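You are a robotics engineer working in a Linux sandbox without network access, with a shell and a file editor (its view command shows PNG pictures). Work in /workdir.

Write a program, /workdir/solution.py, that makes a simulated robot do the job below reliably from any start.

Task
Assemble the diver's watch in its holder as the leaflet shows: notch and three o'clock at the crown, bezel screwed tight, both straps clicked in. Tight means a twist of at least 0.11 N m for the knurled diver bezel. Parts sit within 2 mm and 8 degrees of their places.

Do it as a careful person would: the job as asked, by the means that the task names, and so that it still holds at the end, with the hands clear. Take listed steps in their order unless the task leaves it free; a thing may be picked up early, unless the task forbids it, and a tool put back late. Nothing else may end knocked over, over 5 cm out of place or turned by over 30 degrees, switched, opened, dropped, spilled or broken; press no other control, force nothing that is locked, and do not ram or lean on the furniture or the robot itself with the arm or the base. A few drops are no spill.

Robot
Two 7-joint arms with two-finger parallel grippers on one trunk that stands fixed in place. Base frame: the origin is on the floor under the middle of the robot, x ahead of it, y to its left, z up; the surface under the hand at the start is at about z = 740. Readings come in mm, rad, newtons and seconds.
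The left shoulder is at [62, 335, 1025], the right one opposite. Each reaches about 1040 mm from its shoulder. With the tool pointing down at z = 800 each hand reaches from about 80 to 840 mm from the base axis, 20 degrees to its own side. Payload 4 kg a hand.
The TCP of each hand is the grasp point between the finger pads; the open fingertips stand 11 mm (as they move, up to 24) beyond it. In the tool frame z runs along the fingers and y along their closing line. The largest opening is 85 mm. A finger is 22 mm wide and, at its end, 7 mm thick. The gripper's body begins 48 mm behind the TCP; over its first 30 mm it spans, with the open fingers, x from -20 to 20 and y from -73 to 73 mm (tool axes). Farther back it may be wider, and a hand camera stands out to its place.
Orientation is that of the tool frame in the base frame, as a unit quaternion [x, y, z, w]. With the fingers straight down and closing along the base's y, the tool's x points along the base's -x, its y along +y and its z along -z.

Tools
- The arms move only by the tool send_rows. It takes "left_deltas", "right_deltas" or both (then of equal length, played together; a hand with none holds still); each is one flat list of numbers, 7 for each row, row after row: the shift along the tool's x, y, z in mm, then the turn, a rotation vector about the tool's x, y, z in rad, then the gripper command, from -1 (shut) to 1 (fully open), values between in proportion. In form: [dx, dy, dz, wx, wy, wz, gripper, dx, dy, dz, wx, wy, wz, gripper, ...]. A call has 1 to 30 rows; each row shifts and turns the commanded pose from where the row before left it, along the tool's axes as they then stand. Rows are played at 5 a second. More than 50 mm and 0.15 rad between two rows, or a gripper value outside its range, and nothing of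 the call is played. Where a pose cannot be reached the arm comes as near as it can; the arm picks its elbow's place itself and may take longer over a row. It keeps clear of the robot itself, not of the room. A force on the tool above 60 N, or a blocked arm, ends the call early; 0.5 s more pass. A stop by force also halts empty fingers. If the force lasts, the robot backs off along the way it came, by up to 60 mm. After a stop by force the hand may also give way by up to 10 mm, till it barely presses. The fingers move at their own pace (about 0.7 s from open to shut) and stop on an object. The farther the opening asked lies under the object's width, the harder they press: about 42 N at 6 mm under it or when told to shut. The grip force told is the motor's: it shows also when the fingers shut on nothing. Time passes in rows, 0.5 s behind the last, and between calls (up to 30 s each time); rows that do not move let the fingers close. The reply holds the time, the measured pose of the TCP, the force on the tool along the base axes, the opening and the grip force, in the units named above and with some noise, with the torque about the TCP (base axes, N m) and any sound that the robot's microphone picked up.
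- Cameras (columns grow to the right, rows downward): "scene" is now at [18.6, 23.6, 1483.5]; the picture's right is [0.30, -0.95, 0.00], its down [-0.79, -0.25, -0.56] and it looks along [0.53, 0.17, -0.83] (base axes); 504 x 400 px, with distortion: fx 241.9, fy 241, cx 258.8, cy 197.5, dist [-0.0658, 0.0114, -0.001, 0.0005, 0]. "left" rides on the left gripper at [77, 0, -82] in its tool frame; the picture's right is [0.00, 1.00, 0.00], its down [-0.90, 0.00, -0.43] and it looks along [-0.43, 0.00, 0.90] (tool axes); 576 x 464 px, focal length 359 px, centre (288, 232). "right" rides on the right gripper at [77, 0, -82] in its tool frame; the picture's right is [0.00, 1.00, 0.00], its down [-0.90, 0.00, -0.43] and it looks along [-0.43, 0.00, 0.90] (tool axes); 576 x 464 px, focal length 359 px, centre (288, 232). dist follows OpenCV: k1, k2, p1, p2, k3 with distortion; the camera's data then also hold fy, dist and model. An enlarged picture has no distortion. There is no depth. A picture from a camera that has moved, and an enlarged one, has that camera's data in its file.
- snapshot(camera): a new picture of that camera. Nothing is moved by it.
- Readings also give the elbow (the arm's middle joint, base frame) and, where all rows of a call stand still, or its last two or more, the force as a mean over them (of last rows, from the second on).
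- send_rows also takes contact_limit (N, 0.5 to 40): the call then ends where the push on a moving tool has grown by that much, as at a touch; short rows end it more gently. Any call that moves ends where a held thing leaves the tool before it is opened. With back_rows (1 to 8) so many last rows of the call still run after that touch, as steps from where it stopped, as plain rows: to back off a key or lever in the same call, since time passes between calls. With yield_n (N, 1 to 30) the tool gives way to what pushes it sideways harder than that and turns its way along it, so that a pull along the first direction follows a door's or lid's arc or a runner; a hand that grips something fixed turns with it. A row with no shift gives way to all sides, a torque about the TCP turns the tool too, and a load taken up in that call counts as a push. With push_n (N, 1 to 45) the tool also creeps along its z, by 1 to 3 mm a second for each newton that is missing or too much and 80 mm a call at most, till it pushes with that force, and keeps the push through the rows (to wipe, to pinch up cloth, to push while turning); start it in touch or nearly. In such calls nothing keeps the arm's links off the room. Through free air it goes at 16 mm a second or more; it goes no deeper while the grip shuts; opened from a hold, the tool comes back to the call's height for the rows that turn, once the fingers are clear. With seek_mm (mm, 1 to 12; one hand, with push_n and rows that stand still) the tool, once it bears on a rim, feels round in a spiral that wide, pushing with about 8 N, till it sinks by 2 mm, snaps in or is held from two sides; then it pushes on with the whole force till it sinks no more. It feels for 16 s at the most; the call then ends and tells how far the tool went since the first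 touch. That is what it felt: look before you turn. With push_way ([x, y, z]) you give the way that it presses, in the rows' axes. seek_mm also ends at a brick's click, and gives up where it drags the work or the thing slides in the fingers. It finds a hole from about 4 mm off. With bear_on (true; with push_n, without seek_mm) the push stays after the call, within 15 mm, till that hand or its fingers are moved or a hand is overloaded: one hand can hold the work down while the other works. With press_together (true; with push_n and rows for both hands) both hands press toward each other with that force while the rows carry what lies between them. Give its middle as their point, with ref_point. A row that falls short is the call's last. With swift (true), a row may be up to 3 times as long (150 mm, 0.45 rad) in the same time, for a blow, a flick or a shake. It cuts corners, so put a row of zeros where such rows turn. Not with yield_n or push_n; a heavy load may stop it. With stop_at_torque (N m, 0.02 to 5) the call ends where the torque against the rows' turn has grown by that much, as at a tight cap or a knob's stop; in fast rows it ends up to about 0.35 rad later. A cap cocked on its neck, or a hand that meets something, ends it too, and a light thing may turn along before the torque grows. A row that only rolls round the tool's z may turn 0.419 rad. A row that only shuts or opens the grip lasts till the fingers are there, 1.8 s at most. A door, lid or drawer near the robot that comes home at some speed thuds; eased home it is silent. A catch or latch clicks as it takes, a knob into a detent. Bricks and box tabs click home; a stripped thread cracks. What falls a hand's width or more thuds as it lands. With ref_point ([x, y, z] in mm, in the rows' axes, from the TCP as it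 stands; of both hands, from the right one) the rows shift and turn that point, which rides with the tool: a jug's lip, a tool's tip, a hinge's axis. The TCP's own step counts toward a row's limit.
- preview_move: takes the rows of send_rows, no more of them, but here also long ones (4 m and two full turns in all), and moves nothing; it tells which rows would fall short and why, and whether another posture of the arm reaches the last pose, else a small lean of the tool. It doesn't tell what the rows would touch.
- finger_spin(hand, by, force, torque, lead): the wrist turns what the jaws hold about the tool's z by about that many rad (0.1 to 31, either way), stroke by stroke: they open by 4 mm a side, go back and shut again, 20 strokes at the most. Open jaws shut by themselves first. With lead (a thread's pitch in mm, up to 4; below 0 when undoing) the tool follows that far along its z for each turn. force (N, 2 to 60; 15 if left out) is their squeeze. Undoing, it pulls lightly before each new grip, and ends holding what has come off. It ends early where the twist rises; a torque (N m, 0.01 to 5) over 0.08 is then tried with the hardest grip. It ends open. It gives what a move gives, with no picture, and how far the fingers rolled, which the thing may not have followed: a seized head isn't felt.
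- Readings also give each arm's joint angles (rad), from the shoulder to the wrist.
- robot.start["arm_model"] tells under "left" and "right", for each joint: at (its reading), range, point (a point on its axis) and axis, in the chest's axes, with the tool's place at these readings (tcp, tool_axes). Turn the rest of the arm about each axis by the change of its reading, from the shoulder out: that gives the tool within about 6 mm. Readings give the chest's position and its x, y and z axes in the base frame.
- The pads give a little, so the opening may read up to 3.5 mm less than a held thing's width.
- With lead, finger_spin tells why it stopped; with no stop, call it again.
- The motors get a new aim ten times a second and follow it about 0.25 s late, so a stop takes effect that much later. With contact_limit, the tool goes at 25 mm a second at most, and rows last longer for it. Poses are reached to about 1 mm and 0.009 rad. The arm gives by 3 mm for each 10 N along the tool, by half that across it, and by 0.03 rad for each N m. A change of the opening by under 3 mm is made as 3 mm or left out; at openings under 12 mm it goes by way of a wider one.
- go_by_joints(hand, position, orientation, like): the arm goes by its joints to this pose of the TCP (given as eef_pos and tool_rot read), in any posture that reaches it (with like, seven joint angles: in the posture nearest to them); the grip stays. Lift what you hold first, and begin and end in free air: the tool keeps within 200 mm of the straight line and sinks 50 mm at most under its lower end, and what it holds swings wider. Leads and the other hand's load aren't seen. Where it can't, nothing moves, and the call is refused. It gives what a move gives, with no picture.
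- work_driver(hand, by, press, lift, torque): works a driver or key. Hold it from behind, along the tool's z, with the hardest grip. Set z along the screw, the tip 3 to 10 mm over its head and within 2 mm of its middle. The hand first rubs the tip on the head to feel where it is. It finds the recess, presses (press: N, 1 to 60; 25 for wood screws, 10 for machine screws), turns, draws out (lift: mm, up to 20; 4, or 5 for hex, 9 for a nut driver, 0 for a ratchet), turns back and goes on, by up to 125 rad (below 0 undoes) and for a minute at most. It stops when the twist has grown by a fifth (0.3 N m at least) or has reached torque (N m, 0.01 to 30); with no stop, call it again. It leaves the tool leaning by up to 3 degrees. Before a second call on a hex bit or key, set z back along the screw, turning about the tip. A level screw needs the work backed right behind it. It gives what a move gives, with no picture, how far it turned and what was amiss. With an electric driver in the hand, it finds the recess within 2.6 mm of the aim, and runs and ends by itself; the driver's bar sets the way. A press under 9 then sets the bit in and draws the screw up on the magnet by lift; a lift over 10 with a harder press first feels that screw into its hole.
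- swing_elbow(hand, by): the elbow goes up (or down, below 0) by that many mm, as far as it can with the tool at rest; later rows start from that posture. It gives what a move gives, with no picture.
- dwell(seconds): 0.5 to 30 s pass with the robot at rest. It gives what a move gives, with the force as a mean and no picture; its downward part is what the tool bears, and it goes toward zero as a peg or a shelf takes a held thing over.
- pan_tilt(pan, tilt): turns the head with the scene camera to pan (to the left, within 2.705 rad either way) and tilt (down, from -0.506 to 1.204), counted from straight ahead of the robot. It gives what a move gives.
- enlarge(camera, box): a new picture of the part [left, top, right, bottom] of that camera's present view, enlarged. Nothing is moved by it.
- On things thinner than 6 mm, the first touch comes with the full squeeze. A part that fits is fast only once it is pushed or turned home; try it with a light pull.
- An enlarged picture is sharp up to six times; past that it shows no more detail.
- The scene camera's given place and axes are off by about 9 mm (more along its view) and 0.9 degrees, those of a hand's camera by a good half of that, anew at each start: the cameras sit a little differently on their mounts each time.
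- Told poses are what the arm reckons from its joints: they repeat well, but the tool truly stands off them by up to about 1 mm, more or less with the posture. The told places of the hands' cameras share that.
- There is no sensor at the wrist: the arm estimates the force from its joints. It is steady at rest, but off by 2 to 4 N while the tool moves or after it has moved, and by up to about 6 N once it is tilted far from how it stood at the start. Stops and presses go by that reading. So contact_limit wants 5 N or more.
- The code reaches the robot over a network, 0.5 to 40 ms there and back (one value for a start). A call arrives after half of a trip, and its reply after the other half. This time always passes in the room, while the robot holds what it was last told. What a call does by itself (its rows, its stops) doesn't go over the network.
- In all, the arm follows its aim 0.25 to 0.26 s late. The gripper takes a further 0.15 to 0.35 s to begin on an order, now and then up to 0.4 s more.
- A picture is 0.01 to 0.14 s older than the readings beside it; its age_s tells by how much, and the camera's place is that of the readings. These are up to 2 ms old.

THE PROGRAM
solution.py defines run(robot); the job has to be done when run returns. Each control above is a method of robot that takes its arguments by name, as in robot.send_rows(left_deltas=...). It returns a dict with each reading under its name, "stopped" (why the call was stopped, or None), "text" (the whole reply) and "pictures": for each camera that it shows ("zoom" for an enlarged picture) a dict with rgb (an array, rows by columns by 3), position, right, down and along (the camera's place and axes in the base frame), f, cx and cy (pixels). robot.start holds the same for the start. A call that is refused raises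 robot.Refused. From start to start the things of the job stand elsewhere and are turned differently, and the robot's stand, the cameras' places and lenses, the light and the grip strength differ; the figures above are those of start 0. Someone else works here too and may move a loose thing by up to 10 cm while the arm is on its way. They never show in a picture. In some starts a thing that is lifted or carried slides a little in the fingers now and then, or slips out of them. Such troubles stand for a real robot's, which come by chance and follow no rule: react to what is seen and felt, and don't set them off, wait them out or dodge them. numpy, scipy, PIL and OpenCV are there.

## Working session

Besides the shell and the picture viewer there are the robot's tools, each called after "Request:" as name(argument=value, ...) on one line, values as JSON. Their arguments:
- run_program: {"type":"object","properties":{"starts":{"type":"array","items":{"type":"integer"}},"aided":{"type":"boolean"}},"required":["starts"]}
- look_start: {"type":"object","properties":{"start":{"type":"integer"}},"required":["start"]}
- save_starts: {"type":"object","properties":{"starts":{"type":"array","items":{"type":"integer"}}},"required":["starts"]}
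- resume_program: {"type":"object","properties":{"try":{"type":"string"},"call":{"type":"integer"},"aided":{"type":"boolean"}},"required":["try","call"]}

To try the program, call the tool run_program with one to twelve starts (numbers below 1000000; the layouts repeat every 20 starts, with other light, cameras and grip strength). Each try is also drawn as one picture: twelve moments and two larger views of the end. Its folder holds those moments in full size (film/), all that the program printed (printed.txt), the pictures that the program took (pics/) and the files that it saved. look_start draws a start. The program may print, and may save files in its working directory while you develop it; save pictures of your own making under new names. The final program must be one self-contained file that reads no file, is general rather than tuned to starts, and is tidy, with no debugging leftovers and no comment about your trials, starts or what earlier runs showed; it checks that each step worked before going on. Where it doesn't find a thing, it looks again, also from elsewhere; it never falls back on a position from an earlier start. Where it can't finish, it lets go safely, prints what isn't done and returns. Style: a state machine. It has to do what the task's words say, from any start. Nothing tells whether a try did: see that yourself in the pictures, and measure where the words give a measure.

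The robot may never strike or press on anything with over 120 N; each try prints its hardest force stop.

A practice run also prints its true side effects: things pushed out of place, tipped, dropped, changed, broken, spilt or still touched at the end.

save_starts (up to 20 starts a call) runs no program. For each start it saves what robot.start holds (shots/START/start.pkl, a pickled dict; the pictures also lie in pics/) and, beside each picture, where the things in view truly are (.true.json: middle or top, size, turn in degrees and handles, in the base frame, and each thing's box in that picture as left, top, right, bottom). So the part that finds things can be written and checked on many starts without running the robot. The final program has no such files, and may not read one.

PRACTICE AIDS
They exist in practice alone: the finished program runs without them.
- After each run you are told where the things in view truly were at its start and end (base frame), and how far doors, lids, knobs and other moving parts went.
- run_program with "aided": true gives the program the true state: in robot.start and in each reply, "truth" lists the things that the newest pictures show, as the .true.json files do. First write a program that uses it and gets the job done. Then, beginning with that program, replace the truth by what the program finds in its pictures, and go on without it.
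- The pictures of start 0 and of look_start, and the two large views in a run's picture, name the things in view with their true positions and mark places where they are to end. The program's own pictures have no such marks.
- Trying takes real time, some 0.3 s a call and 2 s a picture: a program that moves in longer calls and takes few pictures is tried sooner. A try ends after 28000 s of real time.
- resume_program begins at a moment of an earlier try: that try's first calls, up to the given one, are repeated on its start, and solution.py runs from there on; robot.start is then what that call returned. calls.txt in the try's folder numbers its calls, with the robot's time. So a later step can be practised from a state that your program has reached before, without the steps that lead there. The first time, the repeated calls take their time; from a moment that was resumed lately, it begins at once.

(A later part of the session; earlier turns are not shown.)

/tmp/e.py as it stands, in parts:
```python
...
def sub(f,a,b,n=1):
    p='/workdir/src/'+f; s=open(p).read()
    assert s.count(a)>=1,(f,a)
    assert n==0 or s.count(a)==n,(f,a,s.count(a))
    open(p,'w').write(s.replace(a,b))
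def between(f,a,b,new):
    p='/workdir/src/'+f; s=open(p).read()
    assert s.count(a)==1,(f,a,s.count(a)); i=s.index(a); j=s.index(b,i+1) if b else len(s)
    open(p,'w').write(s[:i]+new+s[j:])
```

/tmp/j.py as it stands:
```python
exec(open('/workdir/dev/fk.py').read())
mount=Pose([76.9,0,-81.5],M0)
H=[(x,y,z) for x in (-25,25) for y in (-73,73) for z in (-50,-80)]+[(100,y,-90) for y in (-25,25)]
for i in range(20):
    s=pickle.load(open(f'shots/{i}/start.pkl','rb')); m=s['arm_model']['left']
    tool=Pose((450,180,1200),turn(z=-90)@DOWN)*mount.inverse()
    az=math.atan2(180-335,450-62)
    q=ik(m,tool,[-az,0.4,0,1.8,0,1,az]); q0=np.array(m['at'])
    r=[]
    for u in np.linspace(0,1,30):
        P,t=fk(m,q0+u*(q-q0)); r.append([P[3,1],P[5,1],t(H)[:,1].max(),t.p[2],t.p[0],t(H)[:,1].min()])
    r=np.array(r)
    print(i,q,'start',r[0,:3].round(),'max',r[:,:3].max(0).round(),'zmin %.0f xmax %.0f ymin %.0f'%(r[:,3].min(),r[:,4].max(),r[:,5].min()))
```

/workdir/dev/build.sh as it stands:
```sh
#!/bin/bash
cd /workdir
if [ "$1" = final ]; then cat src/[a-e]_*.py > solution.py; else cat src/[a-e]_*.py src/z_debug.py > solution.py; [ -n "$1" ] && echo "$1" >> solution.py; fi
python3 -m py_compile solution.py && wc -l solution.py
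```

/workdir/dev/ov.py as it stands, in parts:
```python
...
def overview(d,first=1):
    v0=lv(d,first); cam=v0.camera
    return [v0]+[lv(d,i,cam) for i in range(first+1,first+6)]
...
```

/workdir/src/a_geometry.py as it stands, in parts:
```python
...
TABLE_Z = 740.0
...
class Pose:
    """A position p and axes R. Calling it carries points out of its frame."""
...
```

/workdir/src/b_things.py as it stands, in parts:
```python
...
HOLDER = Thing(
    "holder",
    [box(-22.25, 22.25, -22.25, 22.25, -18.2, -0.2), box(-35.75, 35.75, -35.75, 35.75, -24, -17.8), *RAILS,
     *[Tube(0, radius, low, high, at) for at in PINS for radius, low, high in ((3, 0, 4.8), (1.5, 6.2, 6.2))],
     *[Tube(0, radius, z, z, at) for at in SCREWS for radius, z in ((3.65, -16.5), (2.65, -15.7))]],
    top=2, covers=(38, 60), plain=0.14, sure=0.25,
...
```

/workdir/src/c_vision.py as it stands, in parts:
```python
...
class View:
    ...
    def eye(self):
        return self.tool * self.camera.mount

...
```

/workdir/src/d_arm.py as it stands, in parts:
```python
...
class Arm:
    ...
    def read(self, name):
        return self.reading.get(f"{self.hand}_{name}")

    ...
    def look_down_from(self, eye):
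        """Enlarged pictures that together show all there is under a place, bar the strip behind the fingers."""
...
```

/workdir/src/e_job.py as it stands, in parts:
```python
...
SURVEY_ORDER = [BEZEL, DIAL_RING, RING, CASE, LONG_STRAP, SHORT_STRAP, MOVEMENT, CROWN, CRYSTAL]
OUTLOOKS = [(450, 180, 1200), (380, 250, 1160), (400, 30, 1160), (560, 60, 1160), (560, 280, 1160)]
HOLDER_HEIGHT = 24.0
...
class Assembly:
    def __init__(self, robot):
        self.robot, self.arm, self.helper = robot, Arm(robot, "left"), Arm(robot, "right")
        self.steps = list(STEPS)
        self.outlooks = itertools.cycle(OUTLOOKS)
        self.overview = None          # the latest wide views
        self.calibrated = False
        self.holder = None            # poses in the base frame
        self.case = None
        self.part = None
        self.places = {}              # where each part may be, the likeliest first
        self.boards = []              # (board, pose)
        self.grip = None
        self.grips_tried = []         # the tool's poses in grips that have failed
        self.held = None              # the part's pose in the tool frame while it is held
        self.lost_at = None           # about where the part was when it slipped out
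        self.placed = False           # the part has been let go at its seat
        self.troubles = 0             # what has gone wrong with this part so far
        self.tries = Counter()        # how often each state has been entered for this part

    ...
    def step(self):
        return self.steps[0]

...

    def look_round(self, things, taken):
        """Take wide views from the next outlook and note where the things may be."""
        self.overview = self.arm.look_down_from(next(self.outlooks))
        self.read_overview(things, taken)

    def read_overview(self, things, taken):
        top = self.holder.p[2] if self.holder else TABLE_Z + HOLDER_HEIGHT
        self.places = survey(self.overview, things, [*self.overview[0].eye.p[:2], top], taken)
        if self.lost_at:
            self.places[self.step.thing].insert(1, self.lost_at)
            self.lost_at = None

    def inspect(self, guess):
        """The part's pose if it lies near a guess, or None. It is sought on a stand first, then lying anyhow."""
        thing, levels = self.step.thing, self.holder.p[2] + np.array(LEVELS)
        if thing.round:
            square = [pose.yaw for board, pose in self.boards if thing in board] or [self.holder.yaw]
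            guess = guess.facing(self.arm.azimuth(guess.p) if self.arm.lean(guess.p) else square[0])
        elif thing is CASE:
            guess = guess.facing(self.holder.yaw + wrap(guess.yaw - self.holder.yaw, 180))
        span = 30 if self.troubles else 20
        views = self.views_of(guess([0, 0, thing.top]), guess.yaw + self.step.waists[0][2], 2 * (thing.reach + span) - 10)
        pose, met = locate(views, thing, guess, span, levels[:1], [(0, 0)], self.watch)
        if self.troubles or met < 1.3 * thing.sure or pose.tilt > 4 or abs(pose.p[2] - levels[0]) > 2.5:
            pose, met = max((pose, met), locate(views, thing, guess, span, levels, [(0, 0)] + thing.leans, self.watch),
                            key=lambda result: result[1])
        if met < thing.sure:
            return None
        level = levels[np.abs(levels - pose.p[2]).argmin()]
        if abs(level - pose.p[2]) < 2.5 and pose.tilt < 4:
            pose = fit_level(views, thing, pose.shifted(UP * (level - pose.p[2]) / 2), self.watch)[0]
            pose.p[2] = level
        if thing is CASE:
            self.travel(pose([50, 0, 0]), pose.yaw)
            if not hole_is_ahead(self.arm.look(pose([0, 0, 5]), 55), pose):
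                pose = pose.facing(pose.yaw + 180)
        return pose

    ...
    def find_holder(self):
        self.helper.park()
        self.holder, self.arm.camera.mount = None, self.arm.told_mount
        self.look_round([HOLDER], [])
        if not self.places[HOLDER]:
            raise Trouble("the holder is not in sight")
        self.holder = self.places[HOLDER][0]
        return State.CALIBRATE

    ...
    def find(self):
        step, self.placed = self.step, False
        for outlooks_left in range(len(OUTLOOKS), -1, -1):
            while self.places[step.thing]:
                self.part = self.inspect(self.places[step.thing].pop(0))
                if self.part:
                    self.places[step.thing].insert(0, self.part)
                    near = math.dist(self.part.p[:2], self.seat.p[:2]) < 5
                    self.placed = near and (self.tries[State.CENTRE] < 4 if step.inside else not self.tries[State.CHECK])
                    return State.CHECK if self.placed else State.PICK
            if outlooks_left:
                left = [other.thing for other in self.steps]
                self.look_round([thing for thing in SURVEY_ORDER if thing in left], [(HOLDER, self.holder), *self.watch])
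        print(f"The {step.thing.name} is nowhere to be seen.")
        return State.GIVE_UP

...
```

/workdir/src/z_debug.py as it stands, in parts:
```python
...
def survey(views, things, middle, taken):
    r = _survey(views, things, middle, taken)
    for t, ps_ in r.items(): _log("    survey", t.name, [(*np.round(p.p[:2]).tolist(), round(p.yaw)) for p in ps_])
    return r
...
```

```bash
cd /workdir; cat /tmp/e.py; cat dev/lg.sh dev/res.py; cat dev/t.py | head -80; cat dev/j.py; ls runs | tail -20; nproc
```

```text
import re
def sub(f,a,b,n=1):
    p='/workdir/src/'+f; s=open(p).read()
    assert s.count(a)>=1,(f,a)
    assert n==0 or s.count(a)==n,(f,a,s.count(a))
    open(p,'w').write(s.replace(a,b))
def between(f,a,b,new):
    p='/workdir/src/'+f; s=open(p).read()
    assert s.count(a)==1,(f,a,s.count(a)); i=s.index(a); j=s.index(b,i+1) if b else len(s)
    open(p,'w').write(s[:i]+new+s[j:])
#!/bin/bash
# usage: lg.sh run from to
grep -v "search\|survey\| cal \|fit holder" /workdir/runs/$1*/log.txt | awk "/$2/{f=1} f&&/$3/{exit} f" | cut -c1-${4:-170} | sed 's/  */ /g'
# usage: res.py RUN STATE STEP [nth] : prints the line to append, and the call to stderr
import sys,pickle,glob,base64
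run,state,step=sys.argv[1:4]; nth=int(sys.argv[4]) if len(sys.argv)>4 else 0
out=[]
with open(glob.glob(f'/workdir/runs/{run}*/snap.pkl')[0],'rb') as f:
    while True:
        try: out.append(pickle.load(f))
        except EOFError: break
d=[x for x in out if x['state']==state and x['step']==int(step)][nth]
print('call',d['n'],file=sys.stderr)
print('run = _resume(%r)'%base64.b64encode(pickle.dumps(d)).decode())
import sys,pickle,glob,time
for f in sorted(glob.glob('/workdir/src/[a-c]_*.py')): exec(compile(open(f).read(),f,'exec'))
np.set_printoptions(suppress=True,precision=2,linewidth=200)
M0=np.array([[0,-0.903,-0.431],[1,0,0],[0,-0.431,0.903]]); M0=Rotation.from_matrix(M0).as_matrix()
def camera0(cal=True):
    c=np.array([-6.552,2.876,6.963,0.017,-0.433,-0.203])
    m=Pose([76.9,0,-81.5],M0)
    return Camera(m.changed(c) if cal else m)
def mkview(cam,pic,rd):
    C=Rotation.from_matrix(np.c_[pic['right'],pic['down'],pic['along']]).as_matrix()
    return View(cam,pic,Pose(rd.get('left_eef_pos',pic['position']-C@M0.T@[76.9,0,-81.5]),C@M0.T),rd.get('left_width',85))
def load(cam,f):
    pic,rd=pickle.load(open(f if f.startswith('/') else '/workdir/runs/'+f.replace('/','_start0/')+'.pkl','rb'))
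    return mkview(cam,pic,rd)
def draw(v,items,s=1.5,text=''):
    im=cv2.resize(v.rgb[...,::-1].copy(),None,fx=s,fy=s,interpolation=cv2.INTER_CUBIC)
    for it in items:
        th,pose=it[:2]
        P,T=v.edges(th,pose,0.7,it[2] if len(it)>2 else ())
        for u in (v.project(P)+.5)*s-.5: cv2.circle(im,tuple(np.rint(u*8).astype(int)),7,(0,0,255),-1,cv2.LINE_AA,3)
    cv2.putText(im,text,(5,16),0,0.55,(0,255,255),1,cv2.LINE_AA)
    return im
def sheet(ims,cols,out='/tmp/m.png'):
    ims=list(ims); ims+=[ims[0]*0]*(-len(ims)%cols)
    cv2.imwrite(out,np.vstack([np.hstack(ims[i:i+cols]) for i in range(0,len(ims),cols)]))
def ps(p): return '%s yaw %.2f tilt %.2f'%(p.p,p.yaw,p.tilt)
NAMES={'steel diver case':CASE,'notched casing ring':RING,'blue dial movement':MOVEMENT,'stemmed diver crown':CROWN,'orange dial ring':DIAL_RING,'thick diver crystal':CRYSTAL,'knurled diver bezel':BEZEL,'short diver strap':SHORT_STRAP,'long diver strap':LONG_STRAP}
def rect(v,pose,x0,x1,y0,y1,z,px=0.05,step=1,text=''):
    X,Y=np.meshgrid(np.arange(x0,x1,px)+px/2,np.arange(y1,y0,-px)-px/2)
    uv=v.project(pose(np.dstack([X,Y,X*0+z]))).astype(np.float32)
    im=cv2.remap(v.rgb[...,::-1].copy(),uv,None,cv2.INTER_CUBIC)
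    for x in np.arange(np.ceil(x0/step)*step,x1,step):
        u=int((x-x0)/px); cv2.line(im,(u,0),(u,10 if x%5 else 22),(0,0,255),1)
        if x%5==0: cv2.putText(im,'%g'%x,(u+2,32),0,0.45,(0,0,255),1,cv2.LINE_AA)
    for y in np.arange(np.ceil(y0/step)*step,y1,step):
        u=int((y1-y)/px); cv2.line(im,(0,u),(10 if y%5 else 22,u),(0,0,255),1)
        if y%5==0: cv2.putText(im,'%g'%y,(24,u+4),0,0.45,(0,0,255),1,cv2.LINE_AA)
    cv2.putText(im,text,(60,im.shape[0]-8),0,0.5,(0,255,255),1,cv2.LINE_AA)
    return im
PP=lambda x: None if x is None else Pose(*x)
def lv(run,i,cam=None):
    d=pickle.load(open(glob.glob(f'/workdir/runs/{run}*/v{i:03d}.pkl')[0],'rb'))
    if cam is None:
        cam=Camera(PP(d['mount'])); cam.white=d['white']
    v=View(cam,dict(rgb=d['rgb'],f=d['f'],cx=d['centre'][0]+.5,cy=d['centre'][1]+.5),PP(d['tool']),d['width']); v.d=d; v.id=i
    return v
def fits(run):
    out=[]
    with open(glob.glob(f'/workdir/runs/{run}*/fits.pkl')[0],'rb') as f:
        while True:
            try: out.append(pickle.load(f))
            except EOFError: return out
BY={t.name:t for t in (HOLDER,*NAMES.values())}
def escore(groups,thing,sig=0.15):
    tot=n=0
    for g in groups:
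        vs,pose=g[:2]
        for v in vs:
            P,T=v.edges(thing,pose,0.7,g[2] if len(g)>2 else ())
            if len(P)==0: continue
            s,o,_=edge_profiles(v,pose,P,T); tot+=(s*np.exp(-0.5*(o/sig)**2)).max(1).sum(); n+=len(P)
    return tot/n
def tune(make,par,groups,rounds=2,doubt=(.5,.5,.5,.3,.3,1),steps=(-.6,-.3,-.12,.12,.3,.6),fixed=()):
    for r in range(rounds):
        th=make(**par)
        for g in groups: g[1]=fit(g[0],th,g[1],doubt,g[2] if len(g)>2 else ())[0]
        best=escore(groups,th)
        for k in par:
            if k in fixed: continue
            x0=par[k]
            for d in steps:
                q=dict(par); q[k]=round(x0+d/(r+1)**.5,2); s=escore(groups,make(**q))
                if s>best: best,par=s,q
        print(r,'%.3f'%best,par,[ps(g[1]) for g in groups[:2]],flush=True)
    return par
# exec: loads the dev build offline; job(run,state,step,nth) restores a job from a snapshot
import os,glob,pickle,sys,time
os.makedirs('/tmp/w',exist_ok=True); os.chdir('/tmp/w')
for f in sorted(glob.glob('/workdir/src/*.py')): exec(compile(open(f).read(),f,'exec'))
def snaps(run):
    out=[]
    with open(glob.glob(f'/workdir/runs/{run}*/snap.pkl')[0],'rb') as f:
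        while True:
            try: out.append(pickle.load(f))
            except EOFError: return out
def job(run,state,step,nth=0,width=None):
    d=[x for x in snaps(run) if x['state']==state and x['step']==step][nth]
    class R: start={'left_eef_pos':d['aim'][0],'left_tool_rot':Rotation.from_matrix(d['aim'][1]).as_quat(),'left_width':width or d['opening']}
    return _restore(R,d)
030_start28
030_start29
030_start30
031_start0
032_start0
032_start3
033_start0
034_start0
035_start10
035_start2
035_start3
035_start4
035_start5
035_start8
036_start8
037_start8
038_start0
038_start12
039_start0
040_start0
2
```

```bash
cd /workdir; cp -r src /tmp/src_040; python3 - <<'EOF'
exec(open('/tmp/e.py').read())
f='e_job.py'
sub(f,"""        self.outlooks = itertools.cycle(OUTLOOKS)
""","")
between(f,"    def look_round(self","    def inspect(self",'''    def read_overview(self, things, taken):
        """Note where in the latest wide views the things may be."""
        top = self.holder.p[2] if self.holder else TABLE_Z + HOLDER_HEIGHT
        self.places.update(survey(self.overview, things, [*self.overview[0].eye.p[:2], top], taken))

    def look_again(self, outlook):
        """Take wide views and seek the part in them, wherever nothing else is known to be."""
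        thing, taken = self.step.thing, [(HOLDER, self.holder), *self.watch]
        taken += [(step.thing, pose) for step in self.steps[1:] for pose in self.places[step.thing][:1]]
        if thing.clear:                       # it looks much like an empty stand
            taken += [(other, pose * Pose((*at, 0))) for board, pose in self.boards
                      for other, (at, _) in board.items() if other is not thing]
        self.overview = self.arm.look_down_from(outlook)
        self.read_overview([thing], taken)
        if self.lost_at:
            self.places[thing].insert(1, self.lost_at)
            self.lost_at = None

''')
sub(f,"""        self.look_round([HOLDER], [])
""","""        self.overview = self.arm.look_down_from(OUTLOOKS[self.troubles % len(OUTLOOKS)])
        self.read_overview([HOLDER], [])
""")
sub(f,"""        for outlooks_left in range(len(OUTLOOKS), -1, -1):
""","""        for outlook in [None, *OUTLOOKS]:
            if outlook:
                self.look_again(outlook)
""")
sub(f,"""            if outlooks_left:
                left = [other.thing for other in self.steps]
                self.look_round([thing for thing in SURVEY_ORDER if thing in left], [(HOLDER, self.holder), *self.watch])
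""","")
EOF
dev/build.sh; cat runs/035_start2/printed.txt | head -20; ls runs/035_start2 | head
```

```text
1742 solution.py
PICK, dial ring: stopped in row 1 (left hand): the held thing left the tool; the commanded pose is now the measured one
The dial ring is nowhere to be seen.
Not done: dial ring, crystal, bezel, short strap, long strap
calls.txt
film
film.png
fits.pkl
log.txt
pics
printed.txt
snap.pkl
solution.py
v001.pkl
```

Request:
run_program(starts=[7,9,11,14,15,16,17,18,19], aided=true)

```text
start 7: the program ran to its end; ended at 691 s after 520 calls; force stops 0; side effects: none; picture: runs/041_start7/film.png
truly, at the start (base frame, mm): steel diver case middle [613.0, 391.0, 765.0], turned -81.0 degrees; notched casing ring middle [564.0, 458.0, 761.0], turned -81.0 degrees; blue dial movement middle [521.0, 376.0, 763.0], turned -81.0 degrees; stemmed diver crown middle [622.0, 190.0, 763.0], turned -72.0 degrees; orange dial ring middle [455.0, 441.0, 760.0], turned -81.0 degrees; thick diver crystal middle [432.0, 362.0, 761.0], turned -81.0 degrees; knurled diver bezel middle [646.0, 116.0, 763.0], turned -72.0 degrees; short diver strap middle [493.0, 141.0, 762.0], turned -72.0 degrees; long diver strap middle [513.0, 72.0, 761.0], turned -72.0 degrees; clock battery middle [407.0, -127.0, 761.0], turned -90.0 degrees; case parts board middle [520.0, 413.0, 750.0], turned -81.0 degrees; rubber shaft washer middle [407.0, -205.0, 760.0], turned -90.0 degrees; strap parts board middle [544.0, 121.0, 752.0], turned -72.0 degrees; washer board middle [407.0, -215.0, 750.0], turned -90.0 degrees; brass shaft washer middle [407.0, -260.0, 760.0], turned -90.0 degrees; blue dial pan middle [570.0, -230.0, 760.0], turned -90.0 degrees
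truly, at the end (base frame, mm): steel diver case middle [520.0, 256.0, 770.0], turned -90.0 degrees; notched casing ring middle [520.0, 256.0, 768.0], turned -91.0 degrees; blue dial movement middle [520.0, 256.0, 769.0], turned -90.0 degrees; stemmed diver crown middle [520.0, 236.0, 768.0], turned -90.0 degrees; orange dial ring middle [520.0, 256.0, 773.0], turned -92.0 degrees; thick diver crystal middle [520.0, 256.0, 775.0], turned -92.0 degrees; knurled diver bezel middle [520.0, 256.0, 775.0], turned -116.0 degrees; short diver strap middle [589.0, 257.0, 769.0], turned -89.0 degrees; long diver strap middle [439.0, 257.0, 768.0], turned -91.0 degrees; strap parts board middle [544.0, 121.0, 752.0], turned -72.0 degrees; case parts board middle [520.0, 413.0, 750.0], turned -81.0 degrees; knurled shaft nut middle [407.0, -315.0, 762.0], turned -90.0 degrees; leaflet middle [825.0, 179.0, 873.0], turned -87.0 degrees; brass shaft washer middle [407.0, -260.0, 760.0], turned -90.0 degrees; rubber shaft washer middle [407.0, -205.0, 760.0], turned -90.0 degrees; washer board middle [407.0, -215.0, 750.0], turned -90.0 degrees
The watch is assembled.

start 9: the program ran to its end; ended at 285 s after 125 calls; force stops 0; side effects: none; picture: runs/041_start9/film.png
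truly, at the start (base frame, mm): steel diver case middle [500.0, 236.0, 765.0], turned -120.0 degrees; notched casing ring middle [504.0, 319.0, 761.0], turned -120.0 degrees; blue dial movement middle [420.0, 283.0, 763.0], turned -120.0 degrees; stemmed diver crown middle [543.0, 83.0, 763.0], turned -81.0 degrees; orange dial ring middle [409.0, 374.0, 760.0], turned -120.0 degrees; knurled diver bezel middle [555.0, 6.0, 763.0], turned -81.0 degrees; short diver strap middle [408.0, 56.0, 762.0], turned -81.0 degrees; long diver strap middle [416.0, -15.0, 761.0], turned -81.0 degrees; strap parts board middle [455.0, 27.0, 752.0], turned -81.0 degrees; clock battery middle [307.0, -227.0, 761.0], turned -90.0 degrees; case parts board middle [442.0, 311.0, 750.0], turned -120.0 degrees; leaflet middle [730.0, 239.0, 873.0], turned -85.0 degrees; rubber shaft washer middle [307.0, -305.0, 760.0], turned -90.0 degrees; washer board middle [307.0, -315.0, 750.0], turned -90.0 degrees; blue dial pan middle [470.0, -330.0, 760.0], turned -90.0 degrees; dial rest middle [470.0, -330.0, 746.0], turned -90.0 degrees
truly, at the end (base frame, mm): steel diver case middle [500.0, 236.0, 765.0], turned -120.0 degrees; notched casing ring middle [504.0, 319.0, 761.0], turned -120.0 degrees; blue dial movement middle [420.0, 283.0, 763.0], turned -120.0 degrees; stemmed diver crown middle [543.0, 83.0, 763.0], turned -81.0 degrees; orange dial ring middle [409.0, 374.0, 760.0], turned -120.0 degrees; knurled diver bezel middle [555.0, 6.0, 763.0], turned -81.0 degrees; short diver strap middle [408.0, 56.0, 762.0], turned -81.0 degrees; long diver strap middle [416.0, -15.0, 761.0], turned -81.0 degrees; case parts board middle [442.0, 311.0, 750.0], turned -120.0 degrees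; leaflet middle [730.0, 239.0, 873.0], turned -85.0 degrees; strap parts board middle [455.0, 27.0, 752.0], turned -81.0 degrees; knurled shaft nut middle [307.0, -415.0, 762.0], turned -90.0 degrees; brass shaft washer middle [307.0, -360.0, 760.0], turned -90.0 degrees; rubber shaft washer middle [307.0, -305.0, 760.0], turned -90.0 degrees; blue dial pan middle [470.0, -330.0, 760.0], turned -90.0 degrees; washer board middle [307.0, -315.0, 750.0], turned -90.0 degrees
FIND_HOLDER, case: the holder is not in sight
The case is nowhere to be seen.
Not done: case, casing ring, movement, crown, dial ring, crystal, bezel, short strap, long strap

start 11: the program ran to its end; ended at 754 s after 502 calls; force stops 0; side effects: none; picture: runs/041_start11/film.png
truly, at the start (base frame, mm): steel diver case middle [534.0, 264.0, 765.0], turned -88.0 degrees; notched casing ring middle [493.0, 336.0, 761.0], turned -88.0 degrees; blue dial movement middle [441.0, 260.0, 763.0], turned -88.0 degrees; stemmed diver crown middle [555.0, 79.0, 763.0], turned -87.0 degrees; orange dial ring middle [383.0, 332.0, 760.0], turned -88.0 degrees; thick diver crystal middle [351.0, 257.0, 761.0], turned -88.0 degrees; knurled diver bezel middle [559.0, 1.0, 763.0], turned -87.0 degrees; short diver strap middle [418.0, 66.0, 762.0], turned -87.0 degrees; long diver strap middle [419.0, -6.0, 761.0], turned -87.0 degrees; case parts board middle [445.0, 296.0, 750.0], turned -88.0 degrees; strap parts board middle [462.0, 33.0, 752.0], turned -87.0 degrees; clock battery middle [357.0, -227.0, 761.0], turned -90.0 degrees; rubber shaft washer middle [357.0, -305.0, 760.0], turned -90.0 degrees; washer board middle [357.0, -315.0, 750.0], turned -90.0 degrees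; brass shaft washer middle [357.0, -360.0, 760.0], turned -90.0 degrees; blue dial pan middle [520.0, -330.0, 760.0], turned -90.0 degrees
truly, at the end (base frame, mm): steel diver case middle [470.0, 156.0, 770.0], turned -90.0 degrees; notched casing ring middle [471.0, 156.0, 768.0], turned -89.0 degrees; blue dial movement middle [470.0, 156.0, 769.0], turned -92.0 degrees; stemmed diver crown middle [470.0, 136.0, 768.0], turned -91.0 degrees; orange dial ring middle [471.0, 156.0, 773.0], turned -91.0 degrees; thick diver crystal middle [470.0, 156.0, 775.0], turned -92.0 degrees; knurled diver bezel middle [470.0, 156.0, 775.0], turned -115.0 degrees; short diver strap middle [539.0, 157.0, 769.0], turned -89.0 degrees; long diver strap middle [389.0, 157.0, 768.0], turned -91.0 degrees; strap parts board middle [462.0, 33.0, 752.0], turned -87.0 degrees; case parts board middle [445.0, 296.0, 750.0], turned -88.0 degrees; knurled shaft nut middle [357.0, -415.0, 762.0], turned -90.0 degrees; brass shaft washer middle [357.0, -360.0, 760.0], turned -90.0 degrees; rubber shaft washer middle [357.0, -305.0, 760.0], turned -90.0 degrees; washer board middle [357.0, -315.0, 750.0], turned -90.0 degrees; clock battery middle [357.0, -227.0, 761.0], turned -90.0 degrees
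The watch is assembled.

start 14: the program ran to its end; ended at 719 s after 543 calls; force stops 0; side effects: none; picture: runs/041_start14/film.png
truly, at the start (base frame, mm): steel diver case middle [514.0, 252.0, 765.0], turned -87.0 degrees; notched casing ring middle [471.0, 324.0, 761.0], turned -87.0 degrees; blue dial movement middle [421.0, 247.0, 763.0], turned -87.0 degrees; stemmed diver crown middle [590.0, -23.0, 763.0], turned -116.0 degrees; orange dial ring middle [362.0, 317.0, 760.0], turned -87.0 degrees; thick diver crystal middle [331.0, 242.0, 761.0], turned -87.0 degrees; knurled diver bezel middle [555.0, -93.0, 763.0], turned -116.0 degrees; short diver strap middle [464.0, 33.0, 762.0], turned -116.0 degrees; long diver strap middle [430.0, -31.0, 761.0], turned -116.0 degrees; strap parts board middle [486.0, -18.0, 752.0], turned -116.0 degrees; case parts board middle [424.0, 283.0, 750.0], turned -87.0 degrees; clock battery middle [357.0, -227.0, 761.0], turned -90.0 degrees; rubber shaft washer middle [357.0, -305.0, 760.0], turned -90.0 degrees; blue dial pan middle [520.0, -330.0, 760.0], turned -90.0 degrees; washer board middle [357.0, -315.0, 750.0], turned -90.0 degrees; dial rest middle [520.0, -330.0, 746.0], turned -90.0 degrees
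truly, at the end (base frame, mm): steel diver case middle [470.0, 156.0, 770.0], turned -90.0 degrees; notched casing ring middle [470.0, 156.0, 768.0], turned -90.0 degrees; blue dial movement middle [470.0, 156.0, 769.0], turned -90.0 degrees; stemmed diver crown middle [470.0, 136.0, 768.0], turned -90.0 degrees; orange dial ring middle [471.0, 156.0, 773.0], turned -91.0 degrees; thick diver crystal middle [470.0, 156.0, 775.0], turned -86.0 degrees; knurled diver bezel middle [470.0, 156.0, 775.0], turned -125.0 degrees; short diver strap middle [539.0, 156.0, 769.0], turned -90.0 degrees; long diver strap middle [389.0, 156.0, 768.0], turned -90.0 degrees; case parts board middle [424.0, 283.0, 750.0], turned -87.0 degrees; strap parts board middle [486.0, -18.0, 752.0], turned -116.0 degrees; blue dial pan middle [520.0, -330.0, 760.0], turned -90.0 degrees; knurled shaft nut middle [357.0, -415.0, 762.0], turned -90.0 degrees; brass shaft washer middle [357.0, -360.0, 760.0], turned -90.0 degrees; dial rest middle [520.0, -330.0, 746.0], turned -90.0 degrees; rubber shaft washer middle [357.0, -305.0, 760.0], turned -90.0 degrees
LAY_ON, long strap: it catches on the case
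The watch is assembled.

start 15: the program ran to its end; ended at 727 s after 551 calls; force stops 0; side effects: none; picture: runs/041_start15/film.png
truly, at the start (base frame, mm): steel diver case middle [620.0, 250.0, 765.0], turned -99.0 degrees; notched casing ring middle [593.0, 329.0, 761.0], turned -99.0 degrees; blue dial movement middle [528.0, 264.0, 763.0], turned -99.0 degrees; stemmed diver crown middle [648.0, 38.0, 763.0], turned -82.0 degrees; orange dial ring middle [484.0, 346.0, 760.0], turned -99.0 degrees; thick diver crystal middle [439.0, 278.0, 761.0], turned -99.0 degrees; knurled diver bezel middle [659.0, -39.0, 763.0], turned -82.0 degrees; short diver strap middle [512.0, 13.0, 762.0], turned -82.0 degrees; long diver strap middle [520.0, -59.0, 761.0], turned -82.0 degrees; strap parts board middle [560.0, -17.0, 752.0], turned -82.0 degrees; clock battery middle [457.0, -227.0, 761.0], turned -90.0 degrees; rubber shaft washer middle [457.0, -305.0, 760.0], turned -90.0 degrees; case parts board middle [538.0, 299.0, 750.0], turned -99.0 degrees; washer board middle [457.0, -315.0, 750.0], turned -90.0 degrees; blue dial pan middle [620.0, -330.0, 760.0], turned -90.0 degrees; dial rest middle [620.0, -330.0, 746.0], turned -90.0 degrees
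truly, at the end (base frame, mm): steel diver case middle [570.0, 156.0, 770.0], turned -90.0 degrees; notched casing ring middle [570.0, 156.0, 768.0], turned -90.0 degrees; blue dial movement middle [570.0, 156.0, 769.0], turned -91.0 degrees; stemmed diver crown middle [570.0, 136.0, 768.0], turned -89.0 degrees; orange dial ring middle [570.0, 156.0, 773.0], turned -91.0 degrees; thick diver crystal middle [570.0, 156.0, 775.0], turned -93.0 degrees; knurled diver bezel middle [570.0, 156.0, 775.0], turned -107.0 degrees; short diver strap middle [639.0, 158.0, 769.0], turned -88.0 degrees; long diver strap middle [489.0, 156.0, 768.0], turned -90.0 degrees; case parts board middle [538.0, 299.0, 750.0], turned -99.0 degrees; strap parts board middle [560.0, -17.0, 752.0], turned -82.0 degrees; knurled shaft nut middle [457.0, -415.0, 762.0], turned -90.0 degrees; brass shaft washer middle [457.0, -360.0, 760.0], turned -90.0 degrees; blue dial pan middle [620.0, -330.0, 760.0], turned -90.0 degrees; rubber shaft washer middle [457.0, -305.0, 760.0], turned -90.0 degrees; dial rest middle [620.0, -330.0, 746.0], turned -90.0 degrees
The watch is assembled.

start 16: the program ran to its end; ended at 811 s after 585 calls; force stops 0; side effects: none; picture: runs/041_start16/film.png
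truly, at the start (base frame, mm): steel diver case middle [575.0, 335.0, 765.0], turned -97.0 degrees; notched casing ring middle [547.0, 413.0, 761.0], turned -97.0 degrees; blue dial movement middle [483.0, 346.0, 763.0], turned -97.0 degrees; stemmed diver crown middle [624.0, 171.0, 763.0], turned -75.0 degrees; orange dial ring middle [438.0, 427.0, 760.0], turned -97.0 degrees; thick diver crystal middle [394.0, 358.0, 761.0], turned -97.0 degrees; knurled diver bezel middle [644.0, 97.0, 763.0], turned -75.0 degrees; short diver strap middle [492.0, 131.0, 762.0], turned -75.0 degrees; long diver strap middle [509.0, 61.0, 761.0], turned -75.0 degrees; clock battery middle [407.0, -127.0, 761.0], turned -90.0 degrees; rubber shaft washer middle [407.0, -205.0, 760.0], turned -90.0 degrees; strap parts board middle [543.0, 107.0, 752.0], turned -75.0 degrees; washer board middle [407.0, -215.0, 750.0], turned -90.0 degrees; case parts board middle [493.0, 382.0, 750.0], turned -97.0 degrees; brass shaft washer middle [407.0, -260.0, 760.0], turned -90.0 degrees; blue dial pan middle [570.0, -230.0, 760.0], turned -90.0 degrees
truly, at the end (base frame, mm): steel diver case middle [520.0, 256.0, 770.0], turned -90.0 degrees; notched casing ring middle [520.0, 256.0, 768.0], turned -89.0 degrees; blue dial movement middle [520.0, 256.0, 769.0], turned -89.0 degrees; stemmed diver crown middle [520.0, 237.0, 768.0], turned -88.0 degrees; orange dial ring middle [520.0, 256.0, 773.0], turned -91.0 degrees; thick diver crystal middle [520.0, 256.0, 775.0], turned -92.0 degrees; knurled diver bezel middle [520.0, 256.0, 775.0], turned -120.0 degrees; short diver strap middle [589.0, 257.0, 769.0], turned -89.0 degrees; long diver strap middle [439.0, 256.0, 768.0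], turned -90.0 degrees; case parts board middle [493.0, 382.0, 750.0], turned -97.0 degrees; strap parts board middle [543.0, 107.0, 752.0], turned -75.0 degrees; knurled shaft nut middle [407.0, -315.0, 762.0], turned -90.0 degrees; leaflet middle [827.0, 330.0, 873.0], turned -90.0 degrees; brass shaft washer middle [407.0, -260.0, 760.0], turned -90.0 degrees; rubber shaft washer middle [407.0, -205.0, 760.0], turned -90.0 degrees; washer board middle [407.0, -215.0, 750.0], turned -90.0 degrees
CHECK, long strap: the case is not seated in the holder
LAY_ON, long strap: stopped in row 1 (left hand): the held thing left the tool; the commanded pose is now the measured one
The watch is assembled.

start 17: the program ran to its end; ended at 880 s after 626 calls; force stops 0; side effects: none; picture: runs/041_start17/film.png
truly, at the start (base frame, mm): steel diver case middle [598.0, 296.0, 765.0], turned -77.0 degrees; notched casing ring middle [544.0, 359.0, 761.0], turned -77.0 degrees; blue dial movement middle [508.0, 274.0, 763.0], turned -77.0 degrees; stemmed diver crown middle [566.0, 72.0, 763.0], turned -79.0 degrees; orange dial ring middle [437.0, 334.0, 760.0], turned -77.0 degrees; thick diver crystal middle [420.0, 253.0, 761.0], turned -77.0 degrees; knurled diver bezel middle [582.0, -4.0, 763.0], turned -79.0 degrees; short diver strap middle [433.0, 40.0, 762.0], turned -79.0 degrees; long diver strap middle [444.0, -32.0, 761.0], turned -79.0 degrees; case parts board middle [505.0, 310.0, 750.0], turned -77.0 degrees; strap parts board middle [481.0, 13.0, 752.0], turned -79.0 degrees; clock battery middle [407.0, -227.0, 761.0], turned -90.0 degrees; rubber shaft washer middle [407.0, -305.0, 760.0], turned -90.0 degrees; washer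 board middle [407.0, -315.0, 750.0], turned -90.0 degrees; blue dial pan middle [570.0, -330.0, 760.0], turned -90.0 degrees; leaflet middle [785.0, 37.0, 873.0], turned -91.0 degrees
truly, at the end (base frame, mm): steel diver case middle [521.0, 155.0, 770.0], turned -90.0 degrees; notched casing ring middle [522.0, 155.0, 768.0], turned -90.0 degrees; blue dial movement middle [521.0, 155.0, 769.0], turned -92.0 degrees; orange dial ring middle [521.0, 155.0, 773.0], turned -92.0 degrees; thick diver crystal middle [521.0, 155.0, 775.0], turned -93.0 degrees; knurled diver bezel middle [521.0, 155.0, 775.0], turned -97.0 degrees; short diver strap middle [590.0, 155.0, 769.0], turned -90.0 degrees; long diver strap middle [446.0, -31.0, 761.0], turned -79.0 degrees; strap parts board middle [481.0, 13.0, 752.0], turned -79.0 degrees; clock battery middle [407.0, -227.0, 761.0], turned -90.0 degrees; knurled shaft nut middle [407.0, -415.0, 762.0], turned -90.0 degrees; brass shaft washer middle [407.0, -360.0, 760.0], turned -90.0 degrees; rubber shaft washer middle [407.0, -305.0, 760.0], turned -90.0 degrees; washer board middle [407.0, -315.0, 750.0], turned -90.0 degrees; leaflet middle [807.0, 26.0, 873.0], turned -95.0 degrees; blue dial pan middle [570.0, -330.0, 760.0], turned -90.0 degrees
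SET_DOWN, case: stopped in row 8 (left hand): the held thing left the tool; the commanded pose is now the measured one
SET_DOWN, casing ring: stopped in row 3 (left hand): the held thing left the tool; the commanded pose is now the measured one
LAY_ON, long strap: something is in the way of the hand
LAY_ON, long strap: something is in the way of the hand
LAY_ON, long strap: something is in the way of the hand
LAY_ON, long strap: something is in the way of the hand
LAY_ON, long strap: something is in the way of the hand
LAY_ON, long strap: something is in the way of the hand
LAY_ON, long strap: something is in the way of the hand
LAY_ON, long strap: something is in the way of the hand
LAY_ON, long strap: something is in the way of the hand
Not done: long strap

start 18: the program ran to its end; ended at 654 s after 476 calls; force stops 0; side effects: none; picture: runs/041_start18/film.png
truly, at the start (base frame, mm): steel diver case middle [628.0, 296.0, 765.0], turned -103.0 degrees; notched casing ring middle [608.0, 377.0, 761.0], turned -103.0 degrees; blue dial movement middle [538.0, 317.0, 763.0], turned -103.0 degrees; stemmed diver crown middle [572.0, 63.0, 763.0], turned -107.0 degrees; orange dial ring middle [501.0, 402.0, 760.0], turned -103.0 degrees; thick diver crystal middle [450.0, 338.0, 761.0], turned -103.0 degrees; knurled diver bezel middle [549.0, -11.0, 763.0], turned -107.0 degrees; short diver strap middle [439.0, 98.0, 762.0], turned -107.0 degrees; long diver strap middle [415.0, 30.0, 761.0], turned -107.0 degrees; strap parts board middle [469.0, 51.0, 752.0], turned -107.0 degrees; case parts board middle [551.0, 351.0, 750.0], turned -103.0 degrees; clock battery middle [407.0, -177.0, 761.0], turned -90.0 degrees; rubber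 shaft washer middle [407.0, -255.0, 760.0], turned -90.0 degrees; washer board middle [407.0, -265.0, 750.0], turned -90.0 degrees; brass shaft washer middle [407.0, -310.0, 760.0], turned -90.0 degrees
truly, at the end (base frame, mm): steel diver case middle [520.0, 206.0, 770.0], turned -90.0 degrees; notched casing ring middle [520.0, 206.0, 768.0], turned -91.0 degrees; blue dial movement middle [520.0, 206.0, 769.0], turned -90.0 degrees; stemmed diver crown middle [520.0, 186.0, 768.0], turned -88.0 degrees; orange dial ring middle [520.0, 206.0, 773.0], turned -91.0 degrees; thick diver crystal middle [520.0, 206.0, 775.0], turned -92.0 degrees; knurled diver bezel middle [520.0, 206.0, 775.0], turned -127.0 degrees; short diver strap middle [589.0, 207.0, 769.0], turned -88.0 degrees; long diver strap middle [439.0, 206.0, 768.0], turned -90.0 degrees; strap parts board middle [469.0, 51.0, 752.0], turned -107.0 degrees; case parts board middle [551.0, 351.0, 750.0], turned -103.0 degrees; knurled shaft nut middle [407.0, -365.0, 762.0], turned -90.0 degrees; brass shaft washer middle [407.0, -310.0, 760.0], turned -90.0 degrees; rubber shaft washer middle [407.0, -255.0, 760.0], turned -90.0 degrees; washer board middle [407.0, -265.0, 750.0], turned -90.0 degrees; leaflet middle [844.0, 232.0, 873.0], turned -95.0 degrees
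The watch is assembled.

start 19: the program ran to its end; ended at 781 s after 568 calls; force stops 0; side effects: none; picture: runs/041_start19/film.png
truly, at the start (base frame, mm): steel diver case middle [534.0, 286.0, 765.0], turned -96.0 degrees; notched casing ring middle [504.0, 364.0, 761.0], turned -96.0 degrees; blue dial movement middle [442.0, 296.0, 763.0], turned -96.0 degrees; stemmed diver crown middle [497.0, 107.0, 763.0], turned -69.0 degrees; orange dial ring middle [395.0, 375.0, 760.0], turned -96.0 degrees; thick diver crystal middle [352.0, 305.0, 761.0], turned -96.0 degrees; knurled diver bezel middle [525.0, 35.0, 763.0], turned -69.0 degrees; short diver strap middle [371.0, 52.0, 762.0], turned -69.0 degrees; long diver strap middle [395.0, -16.0, 761.0], turned -69.0 degrees; strap parts board middle [424.0, 34.0, 752.0], turned -69.0 degrees; case parts board middle [451.0, 331.0, 750.0], turned -96.0 degrees; clock battery middle [357.0, -177.0, 761.0], turned -90.0 degrees; rubber shaft washer middle [357.0, -255.0, 760.0], turned -90.0 degrees; washer board middle [357.0, -265.0, 750.0], turned -90.0 degrees; leaflet middle [739.0, 113.0, 873.0], turned -83.0 degrees; brass shaft washer middle [357.0, -310.0, 760.0], turned -90.0 degrees
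truly, at the end (base frame, mm): steel diver case middle [470.0, 206.0, 770.0], turned -90.0 degrees; notched casing ring middle [470.0, 206.0, 768.0], turned -90.0 degrees; blue dial movement middle [470.0, 206.0, 769.0], turned -90.0 degrees; stemmed diver crown middle [470.0, 186.0, 768.0], turned -90.0 degrees; orange dial ring middle [470.0, 206.0, 773.0], turned -90.0 degrees; thick diver crystal middle [470.0, 206.0, 775.0], turned -91.0 degrees; knurled diver bezel middle [470.0, 206.0, 775.0], turned -113.0 degrees; short diver strap middle [539.0, 206.0, 769.0], turned -89.0 degrees; long diver strap middle [389.0, 207.0, 768.0], turned -91.0 degrees; case parts board middle [451.0, 331.0, 750.0], turned -96.0 degrees; strap parts board middle [424.0, 34.0, 752.0], turned -69.0 degrees; leaflet middle [739.0, 113.0, 873.0], turned -83.0 degrees; knurled shaft nut middle [357.0, -365.0, 762.0], turned -90.0 degrees; brass shaft washer middle [357.0, -310.0, 760.0], turned -90.0 degrees; rubber shaft washer middle [357.0, -255.0, 760.0], turned -90.0 degrees; washer board middle [357.0, -265.0, 750.0], turned -90.0 degrees
SET_DOWN, casing ring: stopped in row 8 (left hand): the held thing left the tool; the commanded pose is now the measured one
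LAY_ON, bezel: stopped in row 5 (left hand): the held thing left the tool; the commanded pose is now the measured one
The watch is assembled.
```

```bash
cd /workdir; cut -c1-200 runs/041_start9/log.txt | grep -v "^      T" | head -120
```

```text
FIND_HOLDER case  call 0 t 0 cpu 0 w 85.2/0.1 
      elbow [25.8, 348.1, 1444.0] [ 414.   180.1 1092.8] [0.349, -0.087, -0.215, 1.885, 0.258, 0.979, -0.672]
    survey holder []
  TROUBLE Trouble('the holder is not in sight')
RECOVER case  call 11 t 16 cpu 3 w 85.2/0.1 
FIND_HOLDER case  call 12 t 20 cpu 3 w 85.2/0.2 
      elbow [-57.9, 383.8, 1425.1] [ 344.3  250.5 1052.5] [0.389, -0.312, -0.063, 2.183, 0.225, 0.878, -0.56]
    survey holder [(423.0, 147.0, -92)]
CALIBRATE case  call 23 t 27 cpu 5 w 85.2/0.1 
    fit holder [13] [-1.23 -0.11 -1.61] yaw 2.0 tilt 0.4 met 0.43 moved [0.52 2.49 6.39] [-0.21 -0.34 -0.99]
    fit holder [13] [-1.23 -0.11 -1.59] yaw 2.0 tilt 0.4 met 0.43 moved [-0.38 -0.06 -1.59] [-0.2  -0.34 -0.99]
    fit holder [13] [-1.23 -0.1  -1.57] yaw 2.0 tilt 0.4 met 0.43 moved [ 0.43 -2.63 -9.57] [-0.2  -0.34 -0.99]
    cal [ 0.08  0.75 -1.61] [ 0.17 -0.28 -0.12] [423.66 148.95 762.  ] yaw -90.0 tilt 0.0 miss 0.01
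    fit holder [14] [-0.01 -0.19  0.14] yaw 0.1 tilt 0.1 met 0.44 moved [-1.73 -0.19  8.14] [0.07 0.09 0.07]
    fit holder [14] [-0.02 -0.18  0.16] yaw 0.1 tilt 0.1 met 0.44 moved [-0.02 -0.18  0.16] [0.08 0.09 0.08]
    fit holder [14] [-0.02 -0.18  0.17] yaw 0.1 tilt 0.1 met 0.44 moved [ 1.69  0.67 -7.83] [0.08 0.08 0.08]
    cal [ 0.12  0.69 -1.65] [ 0.08 -0.3  -0.2 ] [423.37 149.01 762.  ] yaw -89.9 tilt 0.0 miss 0.03
    fit holder [15] [-9.16  2.32  0.43] yaw -0.0 tilt 0.1 met 0.44 moved [-4.02  1.45  8.43] [ 0.09 -0.05 -0.02]
    fit holder [15] [-9.17  2.32  0.45] yaw -0.0 tilt 0.1 met 0.44 moved [-0.6   0.59  0.45] [ 0.09 -0.06 -0.02]
    fit holder [15] [-9.18  2.32  0.47] yaw -0.0 tilt 0.1 met 0.44 moved [ 2.82  1.44 -7.53] [ 0.1  -0.06 -0.02]
    cal [-5.45  3.77 -0.12] [ 0.11 -0.33 -0.23] [420.05 154.68 762.  ] yaw -89.9 tilt 0.0 miss 0.04
    fit holder [16] [ 0.06 -0.05  0.71] yaw -0.0 tilt 0.5 met 0.51 moved [ 0.06 -0.05  0.71] [ 0.28  0.39 -0.02]
    cal [-5.55  3.65 -0.11] [ 0.08 -0.3  -0.15] [420.03 154.66 762.  ] yaw -90.0 tilt 0.0 miss 0.06
    fit holder [17] [-0.02 -0.38  0.3 ] yaw -0.0 tilt 0.1 met 0.51 moved [-0.02  0.48  0.3 ] [ 0.04  0.14 -0.05]
    cal [-5.3   3.69  0.01] [ 0.1  -0.42 -0.1 ] [419.93 154.75 762.  ] yaw -90.0 tilt 0.0 miss 0.07
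    fit holder [18] [ 0.05 -0.18 -0.28] yaw -0.0 tilt 0.3 met 0.53 moved [ 0.05 -0.18 -0.28] [ 0.13 -0.26 -0.04]
    cal [-5.41  3.84  0.03] [ 0.13 -0.39 -0.1 ] [419.9  154.73 762.  ] yaw -90.1 tilt 0.0 miss 0.07
    fit holder [19] [-0.36 -0.13 -0.15] yaw -0.0 tilt 0.2 met 0.48 moved [-0.36 -0.13 -0.15] [ 0.1   0.13 -0.04]
    cal [-5.44  3.54  0.06] [ 0.06 -0.4  -0.02] [419.91 154.79 762.  ] yaw -90.1 tilt 0.0 miss 0.08
    survey bezel [(554.0, 5.0, 0)]
    survey dial ring [(409.0, 374.0, 0)]
    survey casing ring [(505.0, 319.0, 0)]
    survey case [(499.0, 237.0, 60)]
    survey long strap [(416.0, -12.0, -80), (418.0, 59.0, 100)]
    survey short strap [(406.0, 57.0, -80)]
    survey movement [(420.0, 283.0, 0)]
    survey crown [(509.0, 152.0, 15), (301.0, 152.0, 165)]
    survey crystal []
FIND case  call 52 t 68 cpu 25 w 0.0/23.5 holder [419.91 154.79 764.21] yaw -90.1 tilt 0.0
    survey case [(499.0, 236.0, 60)]
    survey case [(500.0, 236.0, -120)]
    survey case []
    survey case []
    survey case [(500.0, 236.0, 60)]
GIVE_UP case  call 122 t 250 cpu 262 w 85.2/0.1 
LEAVE case  call 123 t 281 cpu 262 w 85.2/0.1 
```

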